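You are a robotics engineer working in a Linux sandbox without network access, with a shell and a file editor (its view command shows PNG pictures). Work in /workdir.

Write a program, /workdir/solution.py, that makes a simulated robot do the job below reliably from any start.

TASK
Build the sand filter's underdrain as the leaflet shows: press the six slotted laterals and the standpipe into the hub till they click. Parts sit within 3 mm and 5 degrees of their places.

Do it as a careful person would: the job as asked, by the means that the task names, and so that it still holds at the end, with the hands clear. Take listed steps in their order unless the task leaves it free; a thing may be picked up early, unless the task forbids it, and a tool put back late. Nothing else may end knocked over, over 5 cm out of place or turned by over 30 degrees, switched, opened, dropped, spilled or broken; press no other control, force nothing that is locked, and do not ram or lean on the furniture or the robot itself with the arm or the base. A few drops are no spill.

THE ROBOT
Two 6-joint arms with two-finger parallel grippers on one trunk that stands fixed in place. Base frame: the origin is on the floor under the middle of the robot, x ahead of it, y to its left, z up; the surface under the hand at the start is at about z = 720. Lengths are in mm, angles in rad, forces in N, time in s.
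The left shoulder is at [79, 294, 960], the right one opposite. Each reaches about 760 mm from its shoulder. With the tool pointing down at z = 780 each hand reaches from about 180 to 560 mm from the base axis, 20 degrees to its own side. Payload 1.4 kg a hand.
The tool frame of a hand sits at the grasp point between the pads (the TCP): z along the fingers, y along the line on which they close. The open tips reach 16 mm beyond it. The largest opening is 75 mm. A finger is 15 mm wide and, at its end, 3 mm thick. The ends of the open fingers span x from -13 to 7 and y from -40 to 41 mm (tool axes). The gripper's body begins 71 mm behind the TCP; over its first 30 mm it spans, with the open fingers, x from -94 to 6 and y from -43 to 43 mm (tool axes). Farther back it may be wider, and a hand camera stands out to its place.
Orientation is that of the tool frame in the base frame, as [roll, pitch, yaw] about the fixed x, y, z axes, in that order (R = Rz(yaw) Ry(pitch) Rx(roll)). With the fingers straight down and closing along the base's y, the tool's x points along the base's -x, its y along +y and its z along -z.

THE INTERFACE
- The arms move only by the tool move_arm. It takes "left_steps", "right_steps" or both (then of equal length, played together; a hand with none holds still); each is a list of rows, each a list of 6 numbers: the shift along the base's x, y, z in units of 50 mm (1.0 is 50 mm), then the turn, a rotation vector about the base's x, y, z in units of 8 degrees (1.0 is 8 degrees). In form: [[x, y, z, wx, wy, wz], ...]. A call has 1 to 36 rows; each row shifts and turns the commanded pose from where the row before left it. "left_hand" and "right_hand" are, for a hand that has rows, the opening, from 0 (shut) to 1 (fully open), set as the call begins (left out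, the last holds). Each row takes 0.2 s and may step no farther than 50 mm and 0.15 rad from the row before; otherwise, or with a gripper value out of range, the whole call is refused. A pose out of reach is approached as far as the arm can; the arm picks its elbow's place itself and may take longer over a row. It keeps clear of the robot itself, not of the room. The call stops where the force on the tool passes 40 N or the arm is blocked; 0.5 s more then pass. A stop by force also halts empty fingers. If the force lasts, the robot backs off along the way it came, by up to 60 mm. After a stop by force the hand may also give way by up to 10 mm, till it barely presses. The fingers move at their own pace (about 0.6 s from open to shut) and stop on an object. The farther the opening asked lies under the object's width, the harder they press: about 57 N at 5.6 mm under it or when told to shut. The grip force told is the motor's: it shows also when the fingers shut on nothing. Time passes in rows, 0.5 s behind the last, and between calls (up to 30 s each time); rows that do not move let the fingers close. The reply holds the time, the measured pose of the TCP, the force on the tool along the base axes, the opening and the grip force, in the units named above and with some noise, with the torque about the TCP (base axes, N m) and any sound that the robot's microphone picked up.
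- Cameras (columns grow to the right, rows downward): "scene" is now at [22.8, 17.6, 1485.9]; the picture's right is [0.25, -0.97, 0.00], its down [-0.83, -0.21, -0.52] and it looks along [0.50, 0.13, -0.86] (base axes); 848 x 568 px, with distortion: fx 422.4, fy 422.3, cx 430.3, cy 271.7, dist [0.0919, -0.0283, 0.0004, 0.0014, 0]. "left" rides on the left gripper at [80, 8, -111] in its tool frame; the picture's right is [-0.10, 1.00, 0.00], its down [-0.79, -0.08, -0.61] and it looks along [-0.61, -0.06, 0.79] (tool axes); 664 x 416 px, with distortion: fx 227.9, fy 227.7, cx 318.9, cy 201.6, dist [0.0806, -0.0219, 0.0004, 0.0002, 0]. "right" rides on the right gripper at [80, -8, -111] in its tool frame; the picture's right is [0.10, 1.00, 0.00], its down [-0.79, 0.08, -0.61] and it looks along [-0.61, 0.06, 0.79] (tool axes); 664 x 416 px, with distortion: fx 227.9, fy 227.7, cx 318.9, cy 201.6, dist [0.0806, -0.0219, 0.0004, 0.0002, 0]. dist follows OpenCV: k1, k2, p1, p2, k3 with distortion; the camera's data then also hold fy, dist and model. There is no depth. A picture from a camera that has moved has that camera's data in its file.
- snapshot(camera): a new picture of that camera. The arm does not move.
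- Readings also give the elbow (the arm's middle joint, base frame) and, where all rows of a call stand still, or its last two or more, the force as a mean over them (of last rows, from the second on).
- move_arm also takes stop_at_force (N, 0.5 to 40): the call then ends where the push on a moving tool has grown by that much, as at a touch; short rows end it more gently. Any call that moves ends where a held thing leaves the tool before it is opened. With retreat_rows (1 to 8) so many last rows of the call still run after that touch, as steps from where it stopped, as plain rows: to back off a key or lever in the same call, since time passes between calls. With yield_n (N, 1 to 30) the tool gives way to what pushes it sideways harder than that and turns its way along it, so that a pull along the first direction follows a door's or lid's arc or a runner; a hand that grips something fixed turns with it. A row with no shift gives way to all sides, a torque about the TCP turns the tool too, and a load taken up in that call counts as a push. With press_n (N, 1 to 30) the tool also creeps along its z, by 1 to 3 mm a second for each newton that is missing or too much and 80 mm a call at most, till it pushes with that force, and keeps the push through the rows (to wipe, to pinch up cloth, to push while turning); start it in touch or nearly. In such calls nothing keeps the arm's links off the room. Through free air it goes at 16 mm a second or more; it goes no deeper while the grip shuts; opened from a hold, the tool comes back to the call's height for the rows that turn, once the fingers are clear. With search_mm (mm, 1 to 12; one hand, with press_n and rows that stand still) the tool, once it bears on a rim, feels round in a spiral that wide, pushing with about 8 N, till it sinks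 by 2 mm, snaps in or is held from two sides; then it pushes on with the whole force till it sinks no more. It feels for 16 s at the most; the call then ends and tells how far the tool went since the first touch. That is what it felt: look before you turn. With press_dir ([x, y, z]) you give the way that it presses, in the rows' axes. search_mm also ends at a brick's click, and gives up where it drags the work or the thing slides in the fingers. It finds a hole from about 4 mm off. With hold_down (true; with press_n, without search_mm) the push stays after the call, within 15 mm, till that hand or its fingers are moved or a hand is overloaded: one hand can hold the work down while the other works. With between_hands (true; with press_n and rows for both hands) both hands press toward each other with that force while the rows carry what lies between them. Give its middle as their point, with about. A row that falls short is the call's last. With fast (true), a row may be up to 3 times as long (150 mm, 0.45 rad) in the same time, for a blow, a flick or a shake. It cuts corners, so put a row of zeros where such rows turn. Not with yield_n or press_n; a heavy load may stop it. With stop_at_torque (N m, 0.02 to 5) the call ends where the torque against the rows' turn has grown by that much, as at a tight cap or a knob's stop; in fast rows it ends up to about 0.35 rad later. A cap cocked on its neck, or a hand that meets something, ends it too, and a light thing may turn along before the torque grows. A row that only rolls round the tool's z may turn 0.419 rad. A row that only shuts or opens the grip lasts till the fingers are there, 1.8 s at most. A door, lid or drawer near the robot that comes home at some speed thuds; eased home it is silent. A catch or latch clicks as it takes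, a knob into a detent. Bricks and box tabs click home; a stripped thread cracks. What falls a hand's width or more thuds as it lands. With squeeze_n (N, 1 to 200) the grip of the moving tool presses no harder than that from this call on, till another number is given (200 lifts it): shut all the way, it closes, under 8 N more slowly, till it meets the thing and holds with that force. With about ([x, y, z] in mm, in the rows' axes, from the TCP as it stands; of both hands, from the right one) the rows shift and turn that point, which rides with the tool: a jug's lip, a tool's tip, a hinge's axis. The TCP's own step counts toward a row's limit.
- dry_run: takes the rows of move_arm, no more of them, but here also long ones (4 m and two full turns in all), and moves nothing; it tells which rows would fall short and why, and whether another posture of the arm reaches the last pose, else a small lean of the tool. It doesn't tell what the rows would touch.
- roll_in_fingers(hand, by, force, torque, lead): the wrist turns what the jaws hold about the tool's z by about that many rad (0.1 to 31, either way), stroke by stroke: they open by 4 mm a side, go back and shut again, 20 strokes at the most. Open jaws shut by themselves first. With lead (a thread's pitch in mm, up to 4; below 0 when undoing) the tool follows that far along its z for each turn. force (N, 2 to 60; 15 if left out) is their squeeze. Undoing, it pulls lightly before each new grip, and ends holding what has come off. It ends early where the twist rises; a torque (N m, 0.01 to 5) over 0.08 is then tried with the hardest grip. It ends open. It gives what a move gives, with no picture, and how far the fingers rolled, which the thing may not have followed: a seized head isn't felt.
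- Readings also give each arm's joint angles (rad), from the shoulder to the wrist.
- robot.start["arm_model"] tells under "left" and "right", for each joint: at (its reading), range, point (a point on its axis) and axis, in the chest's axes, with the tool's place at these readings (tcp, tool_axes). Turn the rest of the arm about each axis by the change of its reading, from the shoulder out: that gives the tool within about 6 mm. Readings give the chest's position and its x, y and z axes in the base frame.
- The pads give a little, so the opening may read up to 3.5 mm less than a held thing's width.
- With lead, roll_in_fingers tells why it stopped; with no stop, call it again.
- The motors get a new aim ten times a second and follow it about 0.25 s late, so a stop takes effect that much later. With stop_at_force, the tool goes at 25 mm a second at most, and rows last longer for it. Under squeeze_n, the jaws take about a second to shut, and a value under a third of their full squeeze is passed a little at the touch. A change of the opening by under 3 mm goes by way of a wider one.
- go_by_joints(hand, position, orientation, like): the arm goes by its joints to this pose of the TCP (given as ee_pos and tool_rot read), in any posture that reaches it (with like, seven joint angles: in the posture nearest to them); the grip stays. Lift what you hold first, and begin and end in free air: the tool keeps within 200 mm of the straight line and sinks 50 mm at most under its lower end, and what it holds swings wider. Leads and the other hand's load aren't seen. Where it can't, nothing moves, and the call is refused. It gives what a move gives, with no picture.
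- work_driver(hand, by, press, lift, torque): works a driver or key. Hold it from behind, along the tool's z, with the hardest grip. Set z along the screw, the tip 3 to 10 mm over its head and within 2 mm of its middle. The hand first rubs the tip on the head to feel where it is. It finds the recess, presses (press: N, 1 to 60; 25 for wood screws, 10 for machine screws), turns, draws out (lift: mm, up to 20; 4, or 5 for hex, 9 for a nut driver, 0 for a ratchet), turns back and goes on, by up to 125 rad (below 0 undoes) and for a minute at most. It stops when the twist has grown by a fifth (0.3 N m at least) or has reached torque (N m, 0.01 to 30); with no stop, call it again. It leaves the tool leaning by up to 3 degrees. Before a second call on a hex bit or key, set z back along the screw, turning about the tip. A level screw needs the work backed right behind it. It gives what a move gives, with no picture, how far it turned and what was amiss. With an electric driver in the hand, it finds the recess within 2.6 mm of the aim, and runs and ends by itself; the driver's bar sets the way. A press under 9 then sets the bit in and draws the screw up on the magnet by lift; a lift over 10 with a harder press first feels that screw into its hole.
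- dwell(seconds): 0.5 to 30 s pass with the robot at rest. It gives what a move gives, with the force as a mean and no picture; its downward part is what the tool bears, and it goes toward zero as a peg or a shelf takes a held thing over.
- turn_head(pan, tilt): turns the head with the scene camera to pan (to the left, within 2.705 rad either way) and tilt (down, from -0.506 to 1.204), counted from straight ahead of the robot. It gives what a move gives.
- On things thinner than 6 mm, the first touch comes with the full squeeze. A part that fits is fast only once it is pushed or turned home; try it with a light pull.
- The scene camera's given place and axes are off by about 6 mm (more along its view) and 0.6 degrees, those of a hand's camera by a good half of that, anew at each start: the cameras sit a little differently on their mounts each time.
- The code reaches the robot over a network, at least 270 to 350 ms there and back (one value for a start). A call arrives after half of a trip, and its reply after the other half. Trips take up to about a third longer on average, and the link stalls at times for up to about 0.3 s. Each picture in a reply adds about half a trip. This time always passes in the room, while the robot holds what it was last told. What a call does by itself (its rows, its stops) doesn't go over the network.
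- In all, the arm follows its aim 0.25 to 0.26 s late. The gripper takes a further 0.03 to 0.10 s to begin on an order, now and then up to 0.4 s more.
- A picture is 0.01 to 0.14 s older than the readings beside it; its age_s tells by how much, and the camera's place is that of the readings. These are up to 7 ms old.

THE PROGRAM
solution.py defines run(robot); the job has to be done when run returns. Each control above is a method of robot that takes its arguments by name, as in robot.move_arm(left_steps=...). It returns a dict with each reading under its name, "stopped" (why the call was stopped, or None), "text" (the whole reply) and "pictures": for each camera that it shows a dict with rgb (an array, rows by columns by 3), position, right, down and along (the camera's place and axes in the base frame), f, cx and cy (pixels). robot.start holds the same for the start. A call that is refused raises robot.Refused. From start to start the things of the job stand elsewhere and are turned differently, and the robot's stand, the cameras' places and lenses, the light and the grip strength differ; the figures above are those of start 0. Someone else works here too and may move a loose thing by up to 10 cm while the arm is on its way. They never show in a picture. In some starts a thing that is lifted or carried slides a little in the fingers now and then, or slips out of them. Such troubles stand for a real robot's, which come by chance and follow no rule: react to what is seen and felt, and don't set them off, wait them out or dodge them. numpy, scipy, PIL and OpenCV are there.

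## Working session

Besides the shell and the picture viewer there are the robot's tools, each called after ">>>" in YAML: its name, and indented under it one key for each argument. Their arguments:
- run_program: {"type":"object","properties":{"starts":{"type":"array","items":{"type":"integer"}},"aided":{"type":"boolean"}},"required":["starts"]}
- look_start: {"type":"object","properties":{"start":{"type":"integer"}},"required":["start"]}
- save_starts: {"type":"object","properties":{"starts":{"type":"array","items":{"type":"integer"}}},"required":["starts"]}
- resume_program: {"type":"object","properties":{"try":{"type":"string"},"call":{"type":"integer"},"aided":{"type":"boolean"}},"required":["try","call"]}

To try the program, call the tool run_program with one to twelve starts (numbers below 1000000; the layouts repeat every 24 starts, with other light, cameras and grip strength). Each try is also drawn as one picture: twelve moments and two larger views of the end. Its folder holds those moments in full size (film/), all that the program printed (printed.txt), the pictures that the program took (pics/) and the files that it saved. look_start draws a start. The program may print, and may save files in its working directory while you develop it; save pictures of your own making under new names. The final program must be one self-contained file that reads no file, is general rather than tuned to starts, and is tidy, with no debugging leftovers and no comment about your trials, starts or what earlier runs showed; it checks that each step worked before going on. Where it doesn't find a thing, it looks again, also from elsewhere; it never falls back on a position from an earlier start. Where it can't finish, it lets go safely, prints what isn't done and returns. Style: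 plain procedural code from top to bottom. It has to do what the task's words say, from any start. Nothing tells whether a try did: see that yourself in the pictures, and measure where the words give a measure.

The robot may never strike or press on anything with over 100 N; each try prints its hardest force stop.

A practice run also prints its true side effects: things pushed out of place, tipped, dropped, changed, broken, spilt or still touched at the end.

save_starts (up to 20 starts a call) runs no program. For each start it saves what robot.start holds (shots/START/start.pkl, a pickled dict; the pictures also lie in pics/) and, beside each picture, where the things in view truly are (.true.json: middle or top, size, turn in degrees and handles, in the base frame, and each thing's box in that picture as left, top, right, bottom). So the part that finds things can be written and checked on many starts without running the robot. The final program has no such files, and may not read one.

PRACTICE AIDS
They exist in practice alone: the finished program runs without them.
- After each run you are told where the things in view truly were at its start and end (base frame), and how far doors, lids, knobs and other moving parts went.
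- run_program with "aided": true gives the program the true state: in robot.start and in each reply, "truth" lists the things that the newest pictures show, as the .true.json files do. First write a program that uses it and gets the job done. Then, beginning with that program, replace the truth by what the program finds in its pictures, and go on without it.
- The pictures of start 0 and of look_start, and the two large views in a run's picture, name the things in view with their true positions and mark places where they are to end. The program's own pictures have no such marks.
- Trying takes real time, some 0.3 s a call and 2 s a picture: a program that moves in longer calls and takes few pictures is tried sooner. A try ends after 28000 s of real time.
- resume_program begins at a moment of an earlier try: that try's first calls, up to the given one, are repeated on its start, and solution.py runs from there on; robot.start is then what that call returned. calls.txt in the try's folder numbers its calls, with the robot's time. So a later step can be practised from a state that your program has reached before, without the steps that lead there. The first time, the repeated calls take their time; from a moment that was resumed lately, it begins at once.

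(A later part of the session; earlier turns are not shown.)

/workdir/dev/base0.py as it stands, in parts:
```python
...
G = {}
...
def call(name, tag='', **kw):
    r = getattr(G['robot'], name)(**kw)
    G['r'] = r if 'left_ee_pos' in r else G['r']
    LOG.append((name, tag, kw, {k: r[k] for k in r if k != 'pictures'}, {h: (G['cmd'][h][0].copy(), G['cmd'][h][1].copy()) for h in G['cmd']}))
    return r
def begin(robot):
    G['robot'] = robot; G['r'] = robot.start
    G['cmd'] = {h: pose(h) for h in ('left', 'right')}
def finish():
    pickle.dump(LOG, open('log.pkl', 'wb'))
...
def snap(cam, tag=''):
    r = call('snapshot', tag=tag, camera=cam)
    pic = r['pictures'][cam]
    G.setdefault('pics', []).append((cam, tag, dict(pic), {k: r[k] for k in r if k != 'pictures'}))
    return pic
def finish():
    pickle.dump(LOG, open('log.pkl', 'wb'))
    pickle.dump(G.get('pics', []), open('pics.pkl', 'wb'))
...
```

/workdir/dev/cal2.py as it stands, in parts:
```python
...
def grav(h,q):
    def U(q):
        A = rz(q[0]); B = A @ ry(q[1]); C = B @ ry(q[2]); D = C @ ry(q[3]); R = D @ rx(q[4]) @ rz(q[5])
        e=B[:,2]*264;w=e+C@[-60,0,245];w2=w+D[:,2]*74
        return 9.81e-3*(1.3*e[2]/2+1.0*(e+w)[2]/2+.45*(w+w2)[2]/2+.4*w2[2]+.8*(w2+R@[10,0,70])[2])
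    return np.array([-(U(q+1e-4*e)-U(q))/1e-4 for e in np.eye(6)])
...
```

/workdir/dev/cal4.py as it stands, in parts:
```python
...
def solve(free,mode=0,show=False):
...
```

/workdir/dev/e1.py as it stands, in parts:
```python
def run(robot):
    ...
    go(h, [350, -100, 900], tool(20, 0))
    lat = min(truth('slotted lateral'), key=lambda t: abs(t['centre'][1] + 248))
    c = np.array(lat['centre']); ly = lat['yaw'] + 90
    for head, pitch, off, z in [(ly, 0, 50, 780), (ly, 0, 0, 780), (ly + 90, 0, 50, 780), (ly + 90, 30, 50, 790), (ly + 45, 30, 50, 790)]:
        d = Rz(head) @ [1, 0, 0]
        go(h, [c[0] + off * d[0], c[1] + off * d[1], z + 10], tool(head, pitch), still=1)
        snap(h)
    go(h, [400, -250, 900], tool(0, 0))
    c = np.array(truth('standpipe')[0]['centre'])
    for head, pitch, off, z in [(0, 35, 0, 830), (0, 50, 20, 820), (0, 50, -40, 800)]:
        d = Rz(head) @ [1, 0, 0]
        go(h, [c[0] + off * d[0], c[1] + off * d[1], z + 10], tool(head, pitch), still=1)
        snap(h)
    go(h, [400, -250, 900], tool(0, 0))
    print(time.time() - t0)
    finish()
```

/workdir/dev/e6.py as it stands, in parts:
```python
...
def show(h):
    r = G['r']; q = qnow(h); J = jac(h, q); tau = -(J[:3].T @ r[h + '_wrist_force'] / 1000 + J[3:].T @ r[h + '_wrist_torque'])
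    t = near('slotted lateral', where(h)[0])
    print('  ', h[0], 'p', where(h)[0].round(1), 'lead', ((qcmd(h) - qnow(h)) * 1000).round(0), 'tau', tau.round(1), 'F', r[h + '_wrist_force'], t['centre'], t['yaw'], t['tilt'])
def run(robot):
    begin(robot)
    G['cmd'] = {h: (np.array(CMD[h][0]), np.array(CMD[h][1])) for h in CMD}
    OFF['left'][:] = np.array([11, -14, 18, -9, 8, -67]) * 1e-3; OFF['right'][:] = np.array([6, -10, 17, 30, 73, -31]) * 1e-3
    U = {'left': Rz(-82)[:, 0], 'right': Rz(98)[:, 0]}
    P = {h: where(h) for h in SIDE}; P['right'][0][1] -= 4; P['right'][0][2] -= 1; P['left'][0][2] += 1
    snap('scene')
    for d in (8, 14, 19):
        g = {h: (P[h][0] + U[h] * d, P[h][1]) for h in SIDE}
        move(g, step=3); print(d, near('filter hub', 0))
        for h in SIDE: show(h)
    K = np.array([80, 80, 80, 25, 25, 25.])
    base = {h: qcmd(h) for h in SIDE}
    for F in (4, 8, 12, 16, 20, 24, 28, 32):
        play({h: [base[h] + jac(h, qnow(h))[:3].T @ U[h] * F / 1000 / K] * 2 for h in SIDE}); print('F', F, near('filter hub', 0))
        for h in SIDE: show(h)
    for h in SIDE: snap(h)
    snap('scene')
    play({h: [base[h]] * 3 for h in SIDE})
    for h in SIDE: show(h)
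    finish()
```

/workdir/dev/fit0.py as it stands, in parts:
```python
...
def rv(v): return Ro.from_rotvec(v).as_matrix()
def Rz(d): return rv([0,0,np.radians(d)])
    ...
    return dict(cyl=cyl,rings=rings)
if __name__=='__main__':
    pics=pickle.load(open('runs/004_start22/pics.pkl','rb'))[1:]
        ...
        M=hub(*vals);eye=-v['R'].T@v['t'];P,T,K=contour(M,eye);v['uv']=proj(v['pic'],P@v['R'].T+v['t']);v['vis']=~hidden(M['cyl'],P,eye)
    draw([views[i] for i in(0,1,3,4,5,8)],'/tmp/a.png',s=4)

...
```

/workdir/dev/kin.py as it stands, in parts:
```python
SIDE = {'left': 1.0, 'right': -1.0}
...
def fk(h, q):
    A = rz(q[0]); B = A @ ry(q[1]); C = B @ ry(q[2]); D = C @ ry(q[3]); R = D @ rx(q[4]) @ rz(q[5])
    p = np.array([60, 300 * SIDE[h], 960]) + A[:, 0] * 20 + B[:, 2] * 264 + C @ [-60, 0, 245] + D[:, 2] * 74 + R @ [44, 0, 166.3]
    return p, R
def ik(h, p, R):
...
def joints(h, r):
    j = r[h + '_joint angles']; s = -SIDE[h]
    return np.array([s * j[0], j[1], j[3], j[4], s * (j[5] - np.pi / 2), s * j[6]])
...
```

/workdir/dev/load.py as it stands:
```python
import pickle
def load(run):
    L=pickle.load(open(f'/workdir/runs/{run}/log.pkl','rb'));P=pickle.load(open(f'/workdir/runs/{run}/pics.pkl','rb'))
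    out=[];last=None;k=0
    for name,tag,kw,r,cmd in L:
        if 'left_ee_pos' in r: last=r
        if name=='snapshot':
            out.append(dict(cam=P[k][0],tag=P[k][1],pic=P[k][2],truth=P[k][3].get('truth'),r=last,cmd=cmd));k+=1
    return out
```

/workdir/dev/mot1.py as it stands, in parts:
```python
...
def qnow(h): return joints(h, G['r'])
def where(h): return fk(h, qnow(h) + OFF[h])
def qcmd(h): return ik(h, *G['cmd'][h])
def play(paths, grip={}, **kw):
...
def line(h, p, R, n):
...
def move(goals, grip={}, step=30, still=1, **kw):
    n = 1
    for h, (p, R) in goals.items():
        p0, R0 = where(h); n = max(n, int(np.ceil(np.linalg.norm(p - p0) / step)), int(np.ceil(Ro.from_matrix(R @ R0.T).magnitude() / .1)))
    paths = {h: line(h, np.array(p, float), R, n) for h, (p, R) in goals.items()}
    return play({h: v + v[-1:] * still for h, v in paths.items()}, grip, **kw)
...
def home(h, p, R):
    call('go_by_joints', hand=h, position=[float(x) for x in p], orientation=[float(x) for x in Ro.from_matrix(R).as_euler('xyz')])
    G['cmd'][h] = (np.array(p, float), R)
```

```bash
cd /workdir/dev; cat > cal5.py <<'E'
from cal4 import *
solve([0,7,8,9,10,11,12],2);solve([0,2,3,4,5,7,8,9,10,11,12,16,17,18],2,True)
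E
time python3 cal5.py | tail -n +7
```

```text
scale 1.48 flex [0. 0. 0. 0. 0. 0.] lead [-2.45 -1.39 -0.38 -0.27 -0.48 -1.22] play [0. 0. 0. 0. 0. 0.] cost 386.1533559333595
  006_start22 left rms [0.3 0.4 0.5 0.7 0.5 0.2] [ 15.  -7.   9. -13.   3. -56.] [-2.8 -2.2  1.7] [-2.  3.  3.] [ 0. -0. -0. -0.] [-0. -0. -0. -6.  1.  0.]
  006_start22 right rms [0.3 0.3 0.9 1.8 0.7 0.2] [ 10.   5.   5.  43.  70. -20.] [-2.1 -0.9  2.9] [-7. -1. -0.] [-0. -0. -0. -0.] [0. 0. 0. 9. 6. 1.]
  006_start7 left rms [0.3 0.3 0.9 0.8 0.5 0.4] [  2. -11.  16.  21.   3.  94.] [-1.7 -1.3 -2.5] [-7. -1.  2.] [-0.  0.  0.  0.] [-0.  0. -0.  7. -2. -0.]
  006_start7 right rms [0.7 0.3 1.5 1.  1.5 0.5] [-8. -6. 14. -6. 19. 37.] [ 3.  -0.8  3.5] [6. 1. 2.] [0. 0. 0. 0.] [ 0.  0.  0. -2. -1. -1.]
  006_start8 left rms [0.3 0.3 0.4 0.5 0.5 0.2] [ 13.  -5.   9. -36.  23.  24.] [ 6.5 -4.  -1.7] [-0. -0.  4.] [ 0.  0. -0. -0.] [-0. -0.  0. -7. -2.  3.]
  006_start8 right rms [1.1 0.7 0.5 1.5 0.6 0.3] [ -7.  -8.   7. -16.  -7.  13.] [-0.8  2.9  4.5] [-14.   2.  -1.] [0. 0. 0. 0.] [ 0. -0.  0. -5. -5. -5.]
scale 0.68 flex [  0.    -0.39   0.84  -3.94 -29.7    0.  ] lead [-2.46 -1.33 -0.34 -0.28 -0.62 -1.32] play [ 0.    0.    0.    1.18 -0.06  0.14] cost 364.3891847839458
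  006_start22 left rms [0.2 0.4 0.6 0.7 0.5 0.3] [ 16.   4.  -3. -14.   4. -55.] [-3.7 -2.2  0.5] [1. 2. 2.] [ 0. -0.  0. -0.] [-0.  0.  0. -7.  2. -2.]
[[-0.1  0.2 -0.2  0.  -0.2 -0.2  0.4 -0.1  0.1 -0.3 -0.3  0.1  0.6  0. ]
 [ 1.2 -0.1 -0.1 -0.1 -0.2 -0.3 -0.1  0.  -0.1  0.5 -0.1 -0.2 -0.5  0.5]
 [ 0.7 -0.5 -0.3  0.3 -0.4 -0.1 -0.1 -0.8 -0.1  1.   1.1 -0.5 -0.4  0.2]
 [ 1.2 -0.5 -0.9 -0.   0.2  0.1  0.4 -0.2 -0.9  0.6 -0.8 -0.1  0.6  1.3]
 [ 0.6  0.1 -0.3 -0.5  0.4 -0.4  0.3 -0.3 -0.1  0.2 -0.6 -0.8  0.9 -0.5]
 [ 0.4  0.2 -0.3 -0.2 -0.1  0.3  0.3 -0.  -0.4 -0.1 -0.3  0.2  0.3 -0.2]]
  006_start22 right rms [0.3 0.3 0.8 1.7 0.6 0.2] [  9.  18.  -9.  43.  69. -21.] [-3.1 -0.7  1.6] [-5.  0.  0.] [-0. -0.  0. -0.] [-0.  0.  0.  8.  5. -1.]
[[ 0.3 -0.3 -0.1 -0.4  0.1  0.1  0.2 -0.5  0.  -0.1 -0.4  0.2  0.2  0.4]
 [ 0.2 -0.1  0.  -0.1 -0.4  0.3  0.2 -0.6 -0.1  0.2  0.4  0.3 -0.4 -0.3]
 [ 0.1  0.6  0.1  0.4 -0.1 -2.5 -1.1  0.3  0.6 -0.1  0.5  0.6  0.4 -0. ]
 [ 0.1 -0.5 -0.1 -0.4  0.1  5.4  3.1 -0.1  0.3  0.2  0.7 -0.1 -0.2 -0.4]
 [-0.   0.3 -0.   0.1  0.2  0.  -2.  -0.   0.1  0.1 -0.1  0.3 -0.4  0.4]
 [ 0.1  0.1 -0.2  0.   0.1  0.6 -0.1 -0.1 -0.2  0.4 -0.  -0.1 -0.2 -0.1]]
  006_start7 left rms [0.3 0.3 0.7 0.7 0.4 0.4] [ 3.  0.  2. 22.  4. 95.] [-2.5 -1.2 -3.5] [-6. -2.  1.] [-0.  0.  0.  0.] [ 0. -0.  0.  6. -1. -2.]
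[[-0.2 -0.1 -0.1  0.4  0.  -0.1 -0.2  0.5  0.4 -0.2  0.2 -0.2 -0.3 -0. ]
 [ 0.1  0.2  0.1 -0.3  0.4 -0.5  0.4 -0.2 -0.3 -0.   0.  -0.2  0.   0.2]
 [-0.3  0.4  1.  -1.3  0.3 -0.4  0.1 -0.8 -1.1 -0.9  0.6  0.9  0.2  0.5]
 [ 1.2  0.3 -0.2 -0.7  1.3  0.9  0.4 -0.1 -0.2  0.9 -0.4 -0.5  1.1  0.3]
 [ 0.6  0.4 -0.1  0.2  0.8  0.1  0.   0.1 -0.6 -0.  -0.1 -0.2  0.8  0.2]
 [-0.6 -0.1 -0.2 -0.2 -0.3 -0.3  0.6  0.6  0.   0.2  0.2 -0.2  0.1  0.7]]
  006_start7 right rms [0.7 0.4 1.4 1.  1.4 0.5] [-8.  6.  3. -8. 18. 36.] [ 1.8 -0.7  2. ] [8. 2. 3.] [0. 0. 0. 0.] [-0.  0. -0. -2. -1. -3.]
[[ 0.4 -0.  -0.8  0.4 -0.   2.2 -0.  -0.9 -0.1  0.2 -0.2  0.4 -0.2 -0.2]
 [ 0.7  0.5 -0.2 -0.5  0.3  0.3 -0.1  0.3 -0.7  0.2  0.   0.2 -0.6 -0.2]
 [ 1.   0.7 -0.2 -3.3 -2.9  0.5 -0.6 -0.2  1.6  0.4  1.3 -0.8  0.2  1.1]
 [-0.1  0.6 -0.2  1.1 -1.9  0.2  1.5  1.  -0.1 -0.4 -0.5  1.7 -1.2 -0.4]
 [-1.9  0.7  1.2 -0.7 -3.1  0.5  0.4 -0.3 -3.1  1.   0.  -0.2  0.2  0.3]
 [-0.3  0.3  0.3 -0.8 -0.1  0.5 -0.1 -0.5 -0.2  0.4  0.3 -0.5  0.9  0.2]]
  006_start8 left rms [0.3 0.3 0.3 0.5 0.5 0.3] [ 14.   7.  -3. -38.  24.  25.] [ 5.3 -4.1 -3. ] [ 2. -1.  3.] [ 0.   0.  -0.  -0.1] [-0.  0.  0. -9. -2.  1.]
[[ 0.2 -0.1 -0.1 -0.   0.4 -0.3 -0.3  0.  -0.1  0.7 -0.5  0.2 -0.3  0.4]
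 [ 0.3 -0.1 -0.3  0.6  0.1  0.1 -0.2 -0.  -0.3  0.1 -0.6 -0.1  0.3  0.1]
 [-0.1 -0.5  0.1  0.3 -0.3 -0.2 -0.2 -0.5  0.6 -0.1 -0.2 -0.2 -0.   0.4]
 [ 0.9 -0.2  0.1  0.1  0.7  0.9  0.3  0.2 -0.2  0.2  0.1  0.8  0.7 -0.1]
 [-0.   0.4 -0.2  0.  -0.8  0.3  0.5 -0.1 -0.4 -1.2 -0.   0.4 -0.2  0. ]
 [ 0.1  0.2 -0.1 -0.2 -0.1 -0.2  0.  -0.  -0.1 -0.1 -0.2  0.7  0.5 -0.1]]
  006_start8 right rms [1.1 0.7 0.5 1.5 0.6 0.3] [ -7.   3.  -5. -15.  -7.  13.] [-2.   3.   2.8] [-12.   1.  -1.] [0. 0. 0. 0.] [-0.  0. -0. -5. -4. -7.]
[[-0.7 -0.2  1.1 -3.5 -0.1 -0.   0.5  1.  -0.1  0.1  0.2 -0.5 -0.  -0.1]
 [-0.3 -0.6 -0.1  0.7  0.2 -0.7  2.1  0.7 -0.5 -0.  -0.2 -0.  -0.3  0.4]
 [ 0.6 -0.4 -0.3 -0.3 -0.5  0.   0.4  0.1 -1.   1.3  0.4 -0.2  0.1 -0.3]
 [ 0.3 -0.   0.5  0.7  0.6 -0.9  2.7  0.1 -0.2 -0.2  0.6 -0.1  0.5  4.6]
 [ 0.1  0.1 -1.1 -1.3  0.8  0.1  0.1 -0.   0.5 -0.4  0.7  0.2 -0.1  0.2]
 [-0.   0.   0.1 -0.1 -0.   0.8  0.   0.  -0.2 -0.4 -0.2  0.1  0.2 -0.3]]
real	0m25.863s
user	0m26.158s
sys	0m0.369s
```

```bash
cd /workdir/dev; cat > cal6.py <<'E'
from fit0 import *
exec(open('kin.py').read())
X={(22,'left'):([16,4,-3,-14,4,-55],[-7,2,-2]),(22,'right'):([9,18,-9,43,69,-21],[8,5,-1]),(7,'left'):([3,0,2,22,4,95],[6,-1,-2]),(7,'right'):([-8,6,3,-8,18,36],[-2,-1,-3]),(8,'left'):([14,7,-3,-38,24,25],[-9,-2,1]),(8,'right'):([-7,3,-5,-15,-7,13],[-5,-4,-7])}
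from cal2 import grav
for (s,h),(o,b) in X.items():
    st=pickle.load(open(f'../shots/{s}/start.pkl','rb'));q=joints(h,st)
    print(s,h,q,fk(h,q)[0],'err',fk(h,q+np.array(o)*1e-3+grav(h,q)*[0,-.39e-3,.84e-3,-3.94e-3,-.03,0])[0]+b-fk(h,q)[0], 'nobase',fk(h,q+np.array(o)*1e-3)[0]-fk(h,q)[0])
    m=st['arm_model'][h]
    if s==22: print(m)
E
python3 cal6.py
```

```text
22 left [ 0.44  0.43  1.42  1.28 -0.01  0.43] [363.24 465.49 951.63] err [-6.67  5.3  -3.08] nobase [ 1.42  3.63 -1.26]
{'at': [-0.44209, 0.42638, 0.0, 1.41773, 1.28212, 1.58197, -0.42603], 'range': [[-2.58309, 3.01942], [-1.53589, 2.05949], [0.0, 0.0], [0.03491, 3.05433], [-1.53589, 1.53589], [0.03491, 3.10669], [-2.05949, 2.05949]], 'point': [[60.0, 300.0, -40.9], [78.1, 308.5, 0.0], [78.1, 308.5, 0.0], [176.8, 355.3, 240.4], [404.6, 463.1, 232.0], [441.4, 480.5, 158.6], [406.0, 464.2, 122.7]], 'axis': [[0.0, 0.0, -1.0], [-0.4279, 0.9038, 0.0], [0.0, 0.0, 0.0], [-0.4279, 0.9038, 0.0], [-0.4279, 0.9038, 0.0], [0.9037, 0.4278, 0.0154], [-0.0091, -0.0168, 0.9998]], 'slides': [False, False, False, False, False, False, False], 'tcp': [363.2, 465.7, -8.7], 'tool_axes': [[-0.9998, -0.0162, -0.0094], [-0.0163, 0.9997, 0.0166], [0.0091, 0.0168, -0.9998]]}
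22 right [ 0.2   0.12  1.67  1.35 -0.01  0.19] [ 313.69 -239.42  988.65] err [ 1.11 -6.57 -1.88] nobase [ -5.73 -11.44  -0.59]
{'at': [0.19513, 0.11746, 0.0, 1.66766, 1.35403, 1.55823, 0.19059], 'range': [[-2.58309, 3.01942], [-1.53589, 2.05949], [0.0, 0.0], [0.03491, 3.05433], [-1.53589, 1.53589], [0.03491, 3.10669], [-2.05949, 2.05949]], 'point': [[60.0, -300.0, -40.9], [79.6, -296.1, 0.0], [79.6, -296.1, 0.0], [110.0, -290.1, 262.2], [357.3, -241.2, 268.7], [396.3, -233.5, 194.8], [357.5, -240.7, 159.4]], 'axis': [[0.0, 0.0, 1.0], [-0.194, 0.981, 0.0], [0.0, 0.0, 0.0], [-0.194, 0.981, 0.0], [-0.194, 0.981, 0.0], [-0.981, -0.194, -0.0025], [0.0, 0.0128, -0.9999]], 'slides': [False, False, False, False, False, False, False], 'tcp': [313.5, -239.3, 28.4], 'tool_axes': [[-1.0, -0.0047, -0.0001], [-0.0047, 0.9999, 0.0128], [0.0, 0.0128, -0.9999]]}
7 left [-0.26  0.34  1.55  1.25  0.01 -0.25] [364.08 207.75 949.65] err [-0.44  5.08 -1.36] nobase [-5.28  5.9   0.6 ]
7 right [ 0.57  0.32  1.58  1.24 -0.01  0.56] [ 313.2  -107.37  949.23] err [ 0.92 -3.84 -6.14] nobase [ 4.05 -2.41 -3.16]
8 left [-0.18  0.35  1.54  1.25 -0.   -0.17] [372.37 237.35 948.43] err [-0.24 -1.92 -1.73] nobase [ 9.93 -0.05 -2.77]
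8 right [ 0.79  0.32  1.58  1.24 -0.01  0.77] [265.51 -48.21 949.94] err [-1.63 -1.22 -6.95] nobase [4.41 3.37 0.03]
```

```bash
cd /workdir/dev; cat > lay.py <<'E'
from fit0 import *
import json
exec(open('kin.py').read())
def Ry(d): return rv([0, np.radians(d), 0])
def Rx(d): return rv([np.radians(d), 0, 0])
def tool(heading, pitch=0, roll=0): return Rz(heading) @ Rx(roll) @ Ry(-pitch) @ np.diag([-1.,1,-1])
LO = np.array([-2.5, -1.4, 0.5, -1.45, -1.4, -1.95]); HI = np.array([2.5, 2.0, 2.9, 1.45, 1.4, 1.95])
def reach(h,p,R):
    q=ik(h,p,R);return bool(np.all(q>LO)&np.all(q<HI))
def layout(s):
    T={}
    import glob
    for f in glob.glob(f'../shots/{s}/pics/*.true.json'):
        d=json.load(open(f));d=d if isinstance(d,list) else d.get('things',d)
        for t in d: T[(t['name'],tuple(t['centre']))]=t
    return list(T.values())
if __name__=='__main__':
  for th in (20,35):
    print('pitch',th,'axis angles feasible (deg from y; + = left lateral nearer the robot)')
    for x in range(300,561,40):
        row=''
        for y in range(-60,241,60):
            ok=[a for a in range(-60,61,5) if all(reach(h,np.array([x,y,748.])-Rz(a-90*SIDE[h])[:,0]*d,tool(a-90*SIDE[h],th)) for h in SIDE for d in (70,104,140))]
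            row+=f'{(str(min(ok))+".."+str(max(ok))) if ok else "-":>10}'
        print(x,row)
  tiles=[]
  for s in range(24):
    im=np.full((250,400,3),255,'uint8');f=lambda p:(int(210-(p[1]-50)*.35),int(250-(p[0]-180)*.35))
    T=layout(s)
    for x in (300,400,500):cv2.line(im,f([x,-500]),f([x,700]),(225,225,225))
    cv2.line(im,f([0,0]),f([900,0]),(225,225,225))
    for t in T:
        c=np.array(t['centre'][:2]);u=Rz(t['yaw']+90)[:2,0]
        if t['name']=='filter hub':cv2.circle(im,f(c),17,(0,0,0),-1)
        elif t['name']=='slotted lateral':cv2.line(im,f(c-u*50),f(c+u*50),(0,120,0),9)
        elif t['name']=='standpipe':cv2.line(im,f(c-u*85),f(c+u*85),(255,0,0),14)
        elif t['name']=='leaflet':u=Rz(t['yaw'])[:2,0];cv2.line(im,f(c-u*190),f(c+u*190),(0,0,255),2)
        elif t['name']!='pipe rest' and c[1]<650:cv2.circle(im,f(c),7,(150,150,150),-1)
    cv2.putText(im,str(s),(5,20),0,.6,(0,0,0));cv2.rectangle(im,(0,0),(399,249),(0,0,0));tiles.append(im)
  cv2.imwrite('/tmp/a.png',np.vstack([np.hstack(tiles[i:i+4]) for i in range(0,24,4)]))
E
python3 lay.py
```

```text
pitch 20 axis angles feasible (deg from y; + = left lateral nearer the robot)
300    -55..40   -45..45   -40..55   -25..30   -10..30     5..25
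340    -50..35   -45..45   -35..50   -25..50   -15..40     0..15
380    -50..35   -40..40   -35..50   -25..40   -15..25         -
420    -40..30   -40..40   -30..40   -25..30   -15..10         -
460    -30..30   -35..35   -30..30   -25..15  -15..-10         -
500    -10..25   -20..20   -25..10   -20..-5         -         -
540     10..15     -5..5  -15..-10         -         -         -
pitch 35 axis angles feasible (deg from y; + = left lateral nearer the robot)
300    -20..25   -35..35   -25..20   -15..20     5..25    20..35
340    -35..25   -35..35   -25..35   -15..30     0..35    15..30
380    -40..25   -35..35   -25..40   -15..40     0..30    10..20
420    -35..25   -30..30   -25..35   -15..30    -5..20      5..5
460    -25..25   -30..30   -25..25   -15..20    -5..10         -
500    -15..20   -20..20   -20..15   -15..10    -5..-5         -
540     -5..10   -10..10    -10..5   -10..-5         -         -
```

View /tmp/a.png

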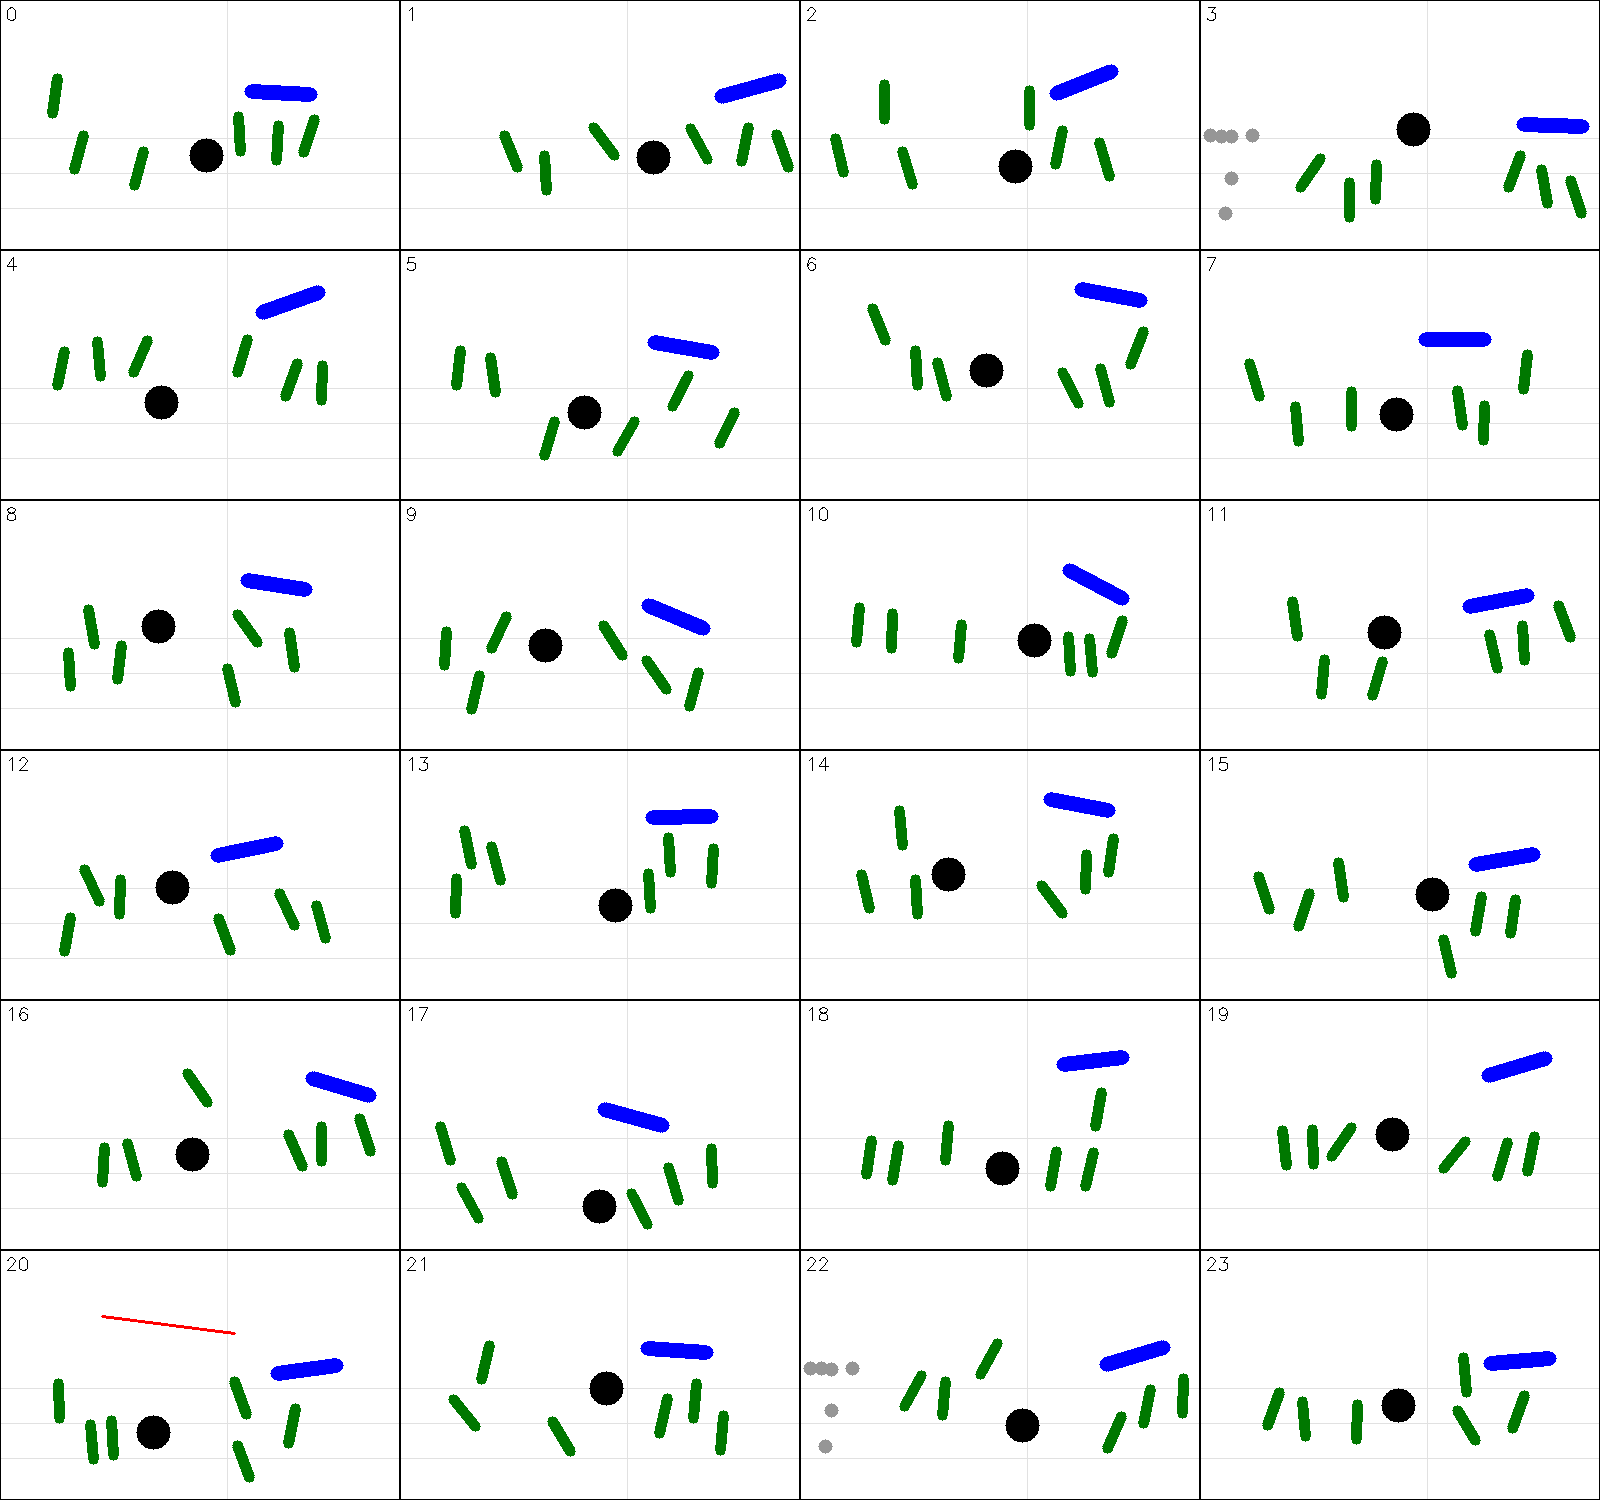

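```bash
cd /workdir; cat > /tmp/v.py <<'E'
import sys; sys.path.insert(0,'dev')
from load import *
import numpy as np, cv2,pickle
A=load('007_start22')
R=[p for p in A if p['cam']=='right']
S=[p for p in A if p['cam']=='scene']
P=pickle.load(open('runs/004_start22/pics.pkl','rb'))
def crop(im,x,y,w,h,s): return cv2.resize((255*(im[y:y+h,x:x+w]/255.)**.6).astype('uint8'),None,fx=s,fy=s,interpolation=cv2.INTER_CUBIC)
a=crop(R[4]['pic']['rgb'][::-1,::-1],270,110,140,130,5)
b=crop(load('008_start22')[-1]['pic']['rgb'],290,170,140,130,5)
print([(i,p[1]) for i,p in enumerate(P)])
c=[cv2.resize(p[2]['rgb'][::-1,::-1],(700,438)) for p in P[-2:]]
cv2.imwrite('/tmp/a.png',np.vstack([np.hstack([a,b]),np.hstack(c)])[...,::-1])
E
python3 /tmp/v.py
```

```text
[(0, ''), (1, ''), (2, ''), (3, ''), (4, ''), (5, ''), (6, ''), (7, ''), (8, ''), (9, ''), (10, ''), (11, ''), (12, ''), (13, ''), (14, ''), (15, ''), (16, ''), (17, ''), (18, ''), (19, '')]
```

View /tmp/a.png

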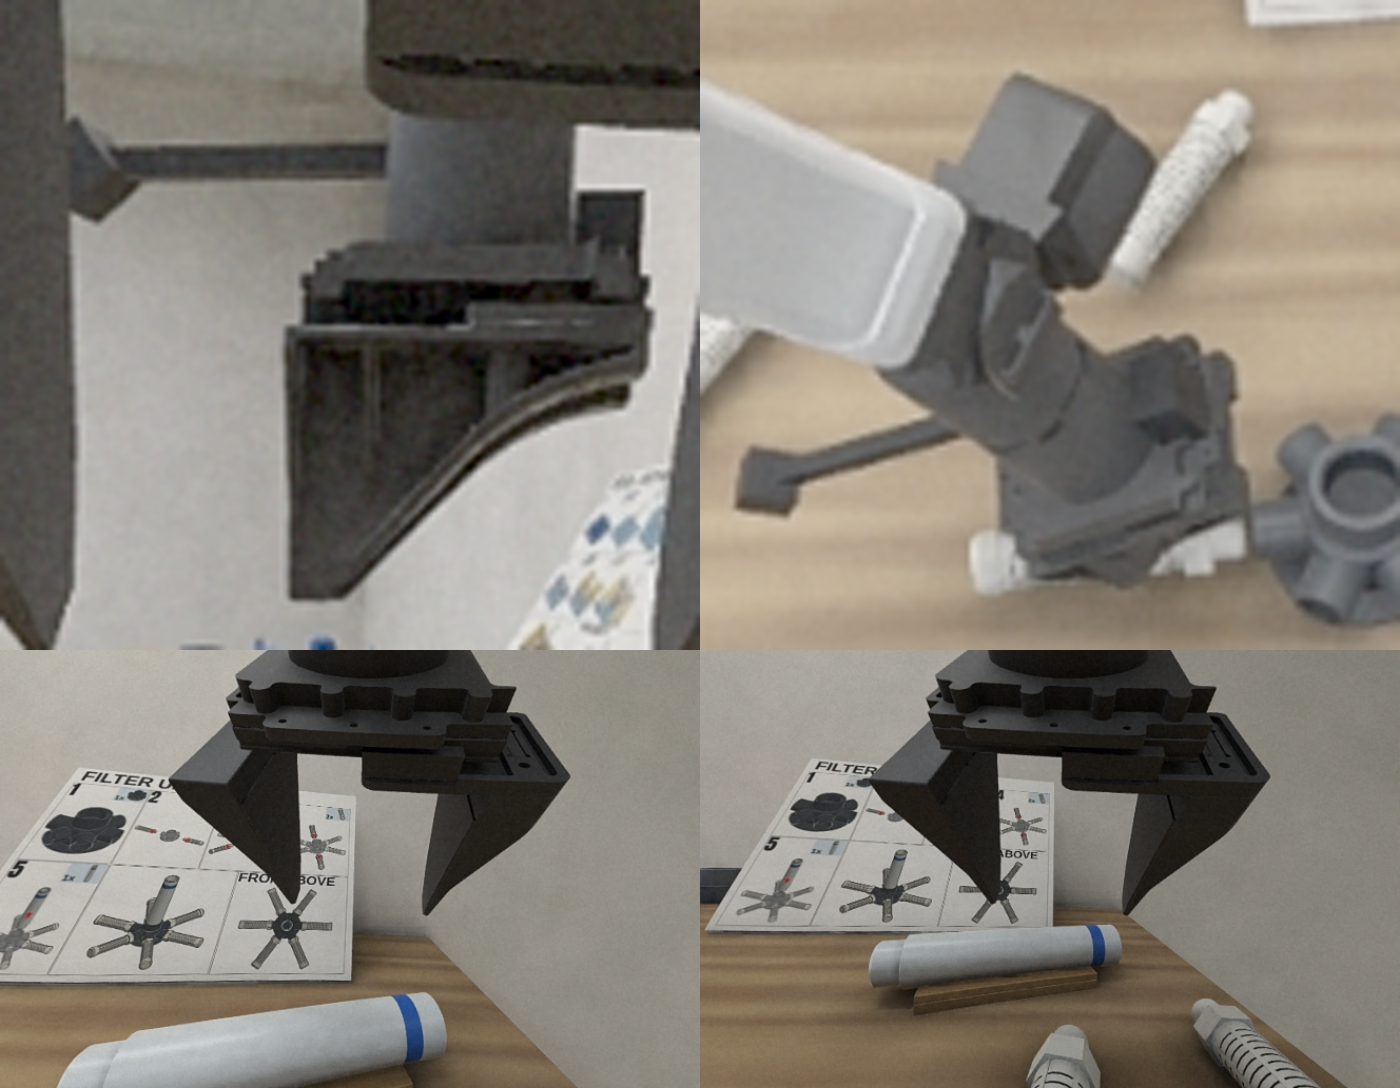

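```bash
cd /workdir/dev; cat > pg.py <<'E'
from lay import *
def handpts(h,o):
    P=[(x,sg*(o+y),z) for sg in(1,-1) for x,y,z in[(7,3,16),(-8,3,16),(7,6,-16),(-38,6,-16),(7,23,-55),(-92,23,-45)]]
    P+=[(x,y,z) for x in(6,-94) for y in(-43,43) for z in(-71,-101)]
    return np.array(P,float)
def clear(h,p,R,o,c,u):
    P=handpts(h,o)@R.T+p;B=np.array([(80,8*SIDE[h],-111),(-44,0,-166)])@R.T+p
    d=P-c;al=abs(d@u);ac=abs(d@np.cross(u,[0,0,1]))
    rest=np.maximum.reduce([al-70,ac-30,P[:,2]-734])
    return min(P[:,2].min()-720,rest.min(),B[0,2]-720-25,B[1,2]-720-55)
def margin(h,p,R):
    q=ik(h,p,R);return min((q-LO).min(),(HI-q).min())
if __name__=='__main__':
  for s in range(24):
    T=layout(s);t=[t for t in T if t['name']=='standpipe'][0];c=np.array(t['centre']);hd=t['yaw']+90;u=Rz(hd)[:,0]
    print(s,c,hd,end=' | ')
    for th in (-150,-135,0,15,30,45,55):
        best=None
        for sp in (12,20,50,100,150):
            for ro in range(-60,61,5):
              for back in (4,8):
                R=tool(hd,th,ro) if th>-90 else Rz(hd)@Rx(ro)@Ry(-(th+180))@np.diag([-1.,1,-1]) 
                if th<=-90: R=Rz(hd)@Rx(ro)@Rz(180)@Ry(-(th+180))@np.diag([-1.,1,-1])
                p=c+u*(sp-99.5)-R[:,2]*back
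                if clear('right',p,R,29,c,u)<2 or margin('right',p,R)<0 or margin('right',p-R[:,2]*40,R)<0 or margin('right',p+[-20,0,50],R)<0:continue
                k=(abs(ro),-sp)
                if best is None or k<best[0]:best=(k,sp,ro)
        print(f'{th}:',best[1:] if best else '-',end=' ')
    print()
  for th in (-150,-135,0,15,30,45,55):
    R0=tool(0,th) if th>-90 else Rz(180)@Ry(-(th+180))@np.diag([-1.,1,-1])
    for hub in ([400,0],[500,0],[450,100]):
        ok=[y for y in range(-180,180,10) if all(margin('right',np.array([*hub,z]),Rz(y)@Ry(90)@R0)>0 for z in (930,980))]
        print(th,hub,ok)
E
python3 pg.py
```

```text
0 [ 628. -153.  748.] 87.0 | -150: (20, -15) -135: - 0: (12, -15) 15: (20, -10) 30: (20, -10) 45: (20, -10) 55: (20, -15) 
1 [ 641. -351.  748.] 105.0 | -150: (20, -15) -135: (20, -10) 0: - 15: - 30: - 45: - 55: - 
2 [ 659. -161.  748.] 112.0 | -150: (20, -20) -135: (20, -20) 0: (12, -25) 15: (12, -30) 30: - 45: - 55: - 
3 [ 536. -358.  748.] 88.0 | -150: (150, 0) -135: (150, 0) 0: (150, 0) 15: (150, 0) 30: (150, 0) 45: (150, 0) 55: - 
4 [ 744. -179.  748.] 109.0 | -150: - -135: - 0: - 15: - 30: - 45: - 55: - 
5 [ 615. -160.  748.] 80.0 | -150: - -135: - 0: (12, -10) 15: (20, -5) 30: (50, 0) 45: (100, 0) 55: (150, 0) 
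6 [ 766. -239.  748.] 79.0 | -150: - -135: - 0: - 15: - 30: - 45: - 55: - 
7 [638. -79. 748.] 90.0 | -150: - -135: - 0: (12, -20) 15: (12, -15) 30: (20, -15) 45: (20, -15) 55: (20, -15) 
8 [ 651. -140.  748.] 81.0 | -150: - -135: - 0: (12, -20) 15: (12, -15) 30: (20, -10) 45: (20, -10) 55: (20, -10) 
9 [ 561. -139.  748.] 67.0 | -150: - -135: - 0: (50, 0) 15: (100, 0) 30: (150, 0) 45: (150, 0) 55: (150, 0) 
10 [ 652. -196.  748.] 62.0 | -150: - -135: - 0: (12, -15) 15: (20, -5) 30: (50, 0) 45: (100, 0) 55: (150, 0) 
11 [ 606. -203.  748.] 101.0 | -150: (20, -10) -135: (20, -10) 0: (12, -10) 15: (20, -10) 30: (20, -15) 45: - 55: - 
12 [610. -56. 748.] 101.0 | -150: (20, -20) -135: - 0: (12, -15) 15: (12, -15) 30: (20, -15) 45: (20, -20) 55: (20, -25) 
13 [ 702. -156.  748.] 91.0 | -150: - -135: - 0: (12, -30) 15: (12, -30) 30: (12, -30) 45: - 55: - 
14 [ 738. -149.  748.] 79.0 | -150: - -135: - 0: - 15: - 30: (12, -30) 45: (12, -30) 55: (12, -30) 
15 [ 581. -220.  748.] 100.0 | -150: (20, 0) -135: (12, 0) 0: (150, -5) 15: (20, -5) 30: (20, -10) 45: - 55: - 
16 [ 646. -325.  748.] 73.0 | -150: (20, -15) -135: - 0: (12, -15) 15: (20, -10) 30: (20, -10) 45: (20, -15) 55: (20, -15) 
17 [559. -17. 748.] 74.0 | -150: - -135: - 0: (12, -5) 15: (50, 0) 30: (100, 0) 45: (150, 0) 55: (150, 0) 
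18 [ 720. -188.  748.] 96.0 | -150: - -135: - 0: (12, -35) 15: - 30: - 45: - 55: - 
19 [ 702. -256.  748.] 107.0 | -150: (20, -30) -135: (20, -30) 0: (12, -35) 15: - 30: - 45: - 55: - 
20 [ 553. -226.  748.] 97.0 | -150: (150, 0) -135: (50, 0) 0: (150, 0) 15: (150, 0) 30: (150, 0) 45: (150, 0) 55: (150, 0) 
21 [ 607. -142.  748.] 86.0 | -150: - -135: - 0: (12, -10) 15: (20, -5) 30: (20, -5) 45: (100, 0) 55: (150, 0) 
22 [ 592. -306.  748.] 106.0 | -150: (150, 0) -135: (150, 0) 0: (150, 0) 15: - 30: - 45: - 55: - 
23 [ 578. -265.  748.] 95.0 | -150: (50, 0) -135: (20, 0) 0: (150, 0) 15: (150, 0) 30: (150, 0) 45: - 55: - 
-150 [400, 0] []
-150 [500, 0] []
-150 [450, 100] []
-135 [400, 0] []
-135 [500, 0] []
-135 [450, 100] []
0 [400, 0] []
0 [500, 0] []
0 [450, 100] []
15 [400, 0] [-70, 150]
15 [500, 0] [-80]
15 [450, 100] []
30 [400, 0] [-80, -70, 150, 160]
30 [500, 0] [-80, 150]
30 [450, 100] [-70, 160]
45 [400, 0] [-80, -70, -60, 150, 160]
45 [500, 0] [-80, 150]
45 [450, 100] [-70]
55 [400, 0] [-80, -70, -60, 150, 160]
55 [500, 0] [-80, 150]
55 [450, 100] []
```

```bash
cd /workdir/dev; cat > pg2.py <<'E'
from pg import *
import lay,pg
pg.LO[:]=[-2.5,-1.4,.42,-1.47,-1.47,-1.97];pg.HI[:]=[2.5,2,2.9,1.47,1.47,1.97]
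def grasp(hd,ro,th,fl): return Rz(hd)@Rx(ro)@Ry(-th)@Rz(180*fl)@np.diag([-1.,1,-1])
K=[(1,35),(1,25),(1,15),(1,0),(1,-15),(1,-30),(0,-30),(0,-15),(0,0),(0,15),(0,30),(0,45),(0,55)]
print(K)
for s in range(24):
    T=layout(s);t=[t for t in T if t['name']=='standpipe'][0];c=np.array(t['centre']);hd=t['yaw']+90;u=Rz(hd)[:,0]
    print(f'{s:2d}',c[:2].astype(int),int(hd),end=' | ')
    for fl,th in K:
        best=None
        for sp in (10,16,50,100):
            for ro in range(-60,61,3):
              for back in (8,):
                R=grasp(hd,ro,th,fl)
                p=c+u*(sp-99.5)-R[:,2]*back
                if clear('right',p,R,24,c,u)<2 or margin('right',p,R)<0 or margin('right',p-R[:,2]*30,R)<0 or margin('right',p+[-20,0,50],R)<0:continue
                k=(abs(ro),-sp)
                if best is None or k<best[0]:best=(k,sp,ro)
        print(f'{best[1]:3d},{-best[2]:2d}' if best else '   -  ',end=' ')
    print()
for fl,th in K:
    R0=grasp(0,0,th,fl)
    for hub in ([400,0],[500,0],[450,100]):
        ok=[y for y in range(-180,180,10) if all(margin('right',np.array([*hub,z]),Rz(y)@Ry(90)@R0)>0 for z in (940,985))]
        print(fl,th,hub,len(ok),end=' | ')
    print()
E
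python3 pg2.py
```

```text
[(1, 35), (1, 25), (1, 15), (1, 0), (1, -15), (1, -30), (0, -30), (0, -15), (0, 0), (0, 15), (0, 30), (0, 45), (0, 55)]
 0 [ 628 -153] 87 |  16,12  16, 9  16, 9  16, 9  16, 9  16,15    -    16,18  16,12  16, 9  16, 6  16, 9  16,12 
 1 [ 641 -351] 105 |    -      -      -    16,30  16,21  16,12  16, 9  16,12  16,45    -      -      -      -   
 2 [ 659 -161] 112 |    -      -    16,42  16,30  16,24  16,21  16,24  16,21  16,24  16,27    -      -      -   
 3 [ 536 -358] 88 |  16,15 100, 0 100, 0 100, 0 100, 0 100, 0 100, 0 100, 0 100, 0 100, 0 100, 0    -      -   
 4 [ 744 -179] 109 |    -      -      -      -      -      -      -      -    16,45    -      -      -      -   
 5 [ 615 -160] 80 | 100, 0 100, 0  50, 0  50, 3  16, 6    -      -    16,15  10, 6  16, 3  50, 0 100, 0 100, 0 
 6 [ 766 -239] 79 |    -      -    16,42  16,39  16,42    -      -      -    16,45  16,39  16,39  16,42    -   
 7 [638 -79] 90 |  16,15  16,12  16,12  16,15  16,18    -      -    16,27  16,18  16,15  16,12  16,12  16,12 
 8 [ 651 -140] 81 |  16, 9  16, 9  16, 9  10, 9  16,15    -      -    16,27  16,18  16,12  16, 9  16, 6  16, 6 
 9 [ 561 -139] 67 |  16, 0  16, 0  10,-6    -      -      -    10,24  16, 6  50, 0 100, 0 100, 0 100, 0 100, 0 
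10 [ 652 -196] 62 |  16, 0  16, 0  10, 0    -      -      -      -    10,27  10,12  16, 3  50, 0 100, 0 100, 0 
11 [ 606 -203] 101 |    -    16,21  16,15 100, 6  16, 6  16, 6  16, 9  16, 6 100, 6  16, 9  16,15    -      -   
12 [610 -56] 101 |  16,21  16,18  16,15  16,15  16,15  16,18    -    16,21  16,15  16,15  16,15  16,18  16,21 
13 [ 702 -156] 91 |    -    16,36  16,30  16,27  16,27  16,33    -    16,36  16,30  16,27  16,27  16,33  16,39 
14 [ 738 -149] 79 |    -    16,30  16,30  16,30  16,36    -      -      -    10,39  16,33  16,30  16,27  16,30 
15 [ 581 -220] 100 |    -    16,15 100, 3 100, 0 100, 0  50, 0  16, 0  50, 0 100, 0 100, 0 100, 3    -      -   
16 [ 646 -325] 73 |  16,15  16,12  16, 9  16, 9  16,12  16,15  10,24  10,15  16,12  16, 9  16, 9  16,12  16,15 
17 [559 -17] 74 |    -      -      -      -      -      -      -    10,21  16, 6  50, 0 100, 0 100, 0 100, 0 
18 [ 720 -188] 96 |    -      -    16,42  16,36  16,33  16,33    -    16,39  16,33  16,33  16,39    -      -   
19 [ 702 -256] 107 |    -      -      -    16,42  16,33  16,30    -    16,30  16,33  16,42    -      -      -   
20 [ 553 -226] 97 | 100, 0 100, 0 100, 0 100, 0 100, 0 100, 0  50, 0 100, 0 100, 0 100, 0 100, 0 100, 0    -   
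21 [ 607 -142] 86 | 100, 0  16, 3 100, 3  16, 3  16, 6  16,12  16,24  16,12  16, 6  16, 3 100, 3 100, 0 100, 0 
22 [ 592 -306] 106 |    -    16,39  16,27 100, 6 100, 0 100, 0 100, 0 100, 0 100, 0 100, 3    -      -      -   
23 [ 578 -265] 95 |  16,21  16,12 100, 3 100, 0 100, 0 100, 0  50, 0 100, 0 100, 0 100, 0 100, 0    -      -   
1 35 [400, 0] 15 | 1 35 [500, 0] 14 | 1 35 [450, 100] 12 | 
1 25 [400, 0] 15 | 1 25 [500, 0] 14 | 1 25 [450, 100] 14 | 
1 15 [400, 0] 15 | 1 15 [500, 0] 14 | 1 15 [450, 100] 14 | 
1 0 [400, 0] 13 | 1 0 [500, 0] 14 | 1 0 [450, 100] 14 | 
1 -15 [400, 0] 0 | 1 -15 [500, 0] 0 | 1 -15 [450, 100] 0 | 
1 -30 [400, 0] 0 | 1 -30 [500, 0] 0 | 1 -30 [450, 100] 0 | 
0 -30 [400, 0] 0 | 0 -30 [500, 0] 0 | 0 -30 [450, 100] 0 | 
0 -15 [400, 0] 0 | 0 -15 [500, 0] 0 | 0 -15 [450, 100] 0 | 
0 0 [400, 0] 0 | 0 0 [500, 0] 0 | 0 0 [450, 100] 0 | 
0 15 [400, 0] 2 | 0 15 [500, 0] 1 | 0 15 [450, 100] 0 | 
0 30 [400, 0] 4 | 0 30 [500, 0] 2 | 0 30 [450, 100] 2 | 
0 45 [400, 0] 5 | 0 45 [500, 0] 2 | 0 45 [450, 100] 1 | 
0 55 [400, 0] 5 | 0 55 [500, 0] 2 | 0 55 [450, 100] 0 | 
```

```bash
cd /workdir; cat > dev/e7.py <<'E'
def run(robot):
    begin(robot)
    call('turn_head', pan=0.05, tilt=1.0)
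    move({h: (np.array([130, 570 * SIDE[h], 950.]), tool(60 * SIDE[h], 0)) for h in SIDE})
    snap('scene')
    rng = np.random.default_rng(0); h = 'right'
    def watch(T, tag):
        print(tag)
        for k in range(4):
            print('    t', G['r']['t'], ((qnow(h) - ik(h, *T)) * 1000).round(0), 'lead', ((qcmd(h) - qnow(h)) * 1000).round(0))
            call('dwell', seconds=[.5, .5, 2, .5][k])
    for i in range(6):
        T = np.array([rng.uniform(300, 450), rng.uniform(-300, -100), rng.uniform(820, 900)]), tool(rng.uniform(0, 70), rng.uniform(0, 35))
        p0, R0 = where(h); n = int(max(np.linalg.norm(T[0] - p0) / 25, Ro.from_matrix(T[1] @ R0.T).magnitude() / .08)) + 2
        if i < 2: move({h: T}); watch(T, 'plain')
        elif i < 4:
            qs = line(h, *T, 200); play({h: [qs[int(199 * (.5 - .5 * np.cos(np.pi * k / n)))] for k in range(1, n + 1)]}); watch(T, 'eased')
            play({h: [ik(h, *T)]}); watch(T, 'zero lead')
        else: home(h, *T); watch(T, 'joints'); play({h: [qcmd(h)]}); watch(T, 'still row')
    T = T[0] + [3, 0, -2], T[1]; home(h, *T); watch(T, 'small joints')
    finish()
E
cat dev/base0.py dev/kin.py dev/mot1.py dev/e7.py > solution.py
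```

```text
(no output)
```

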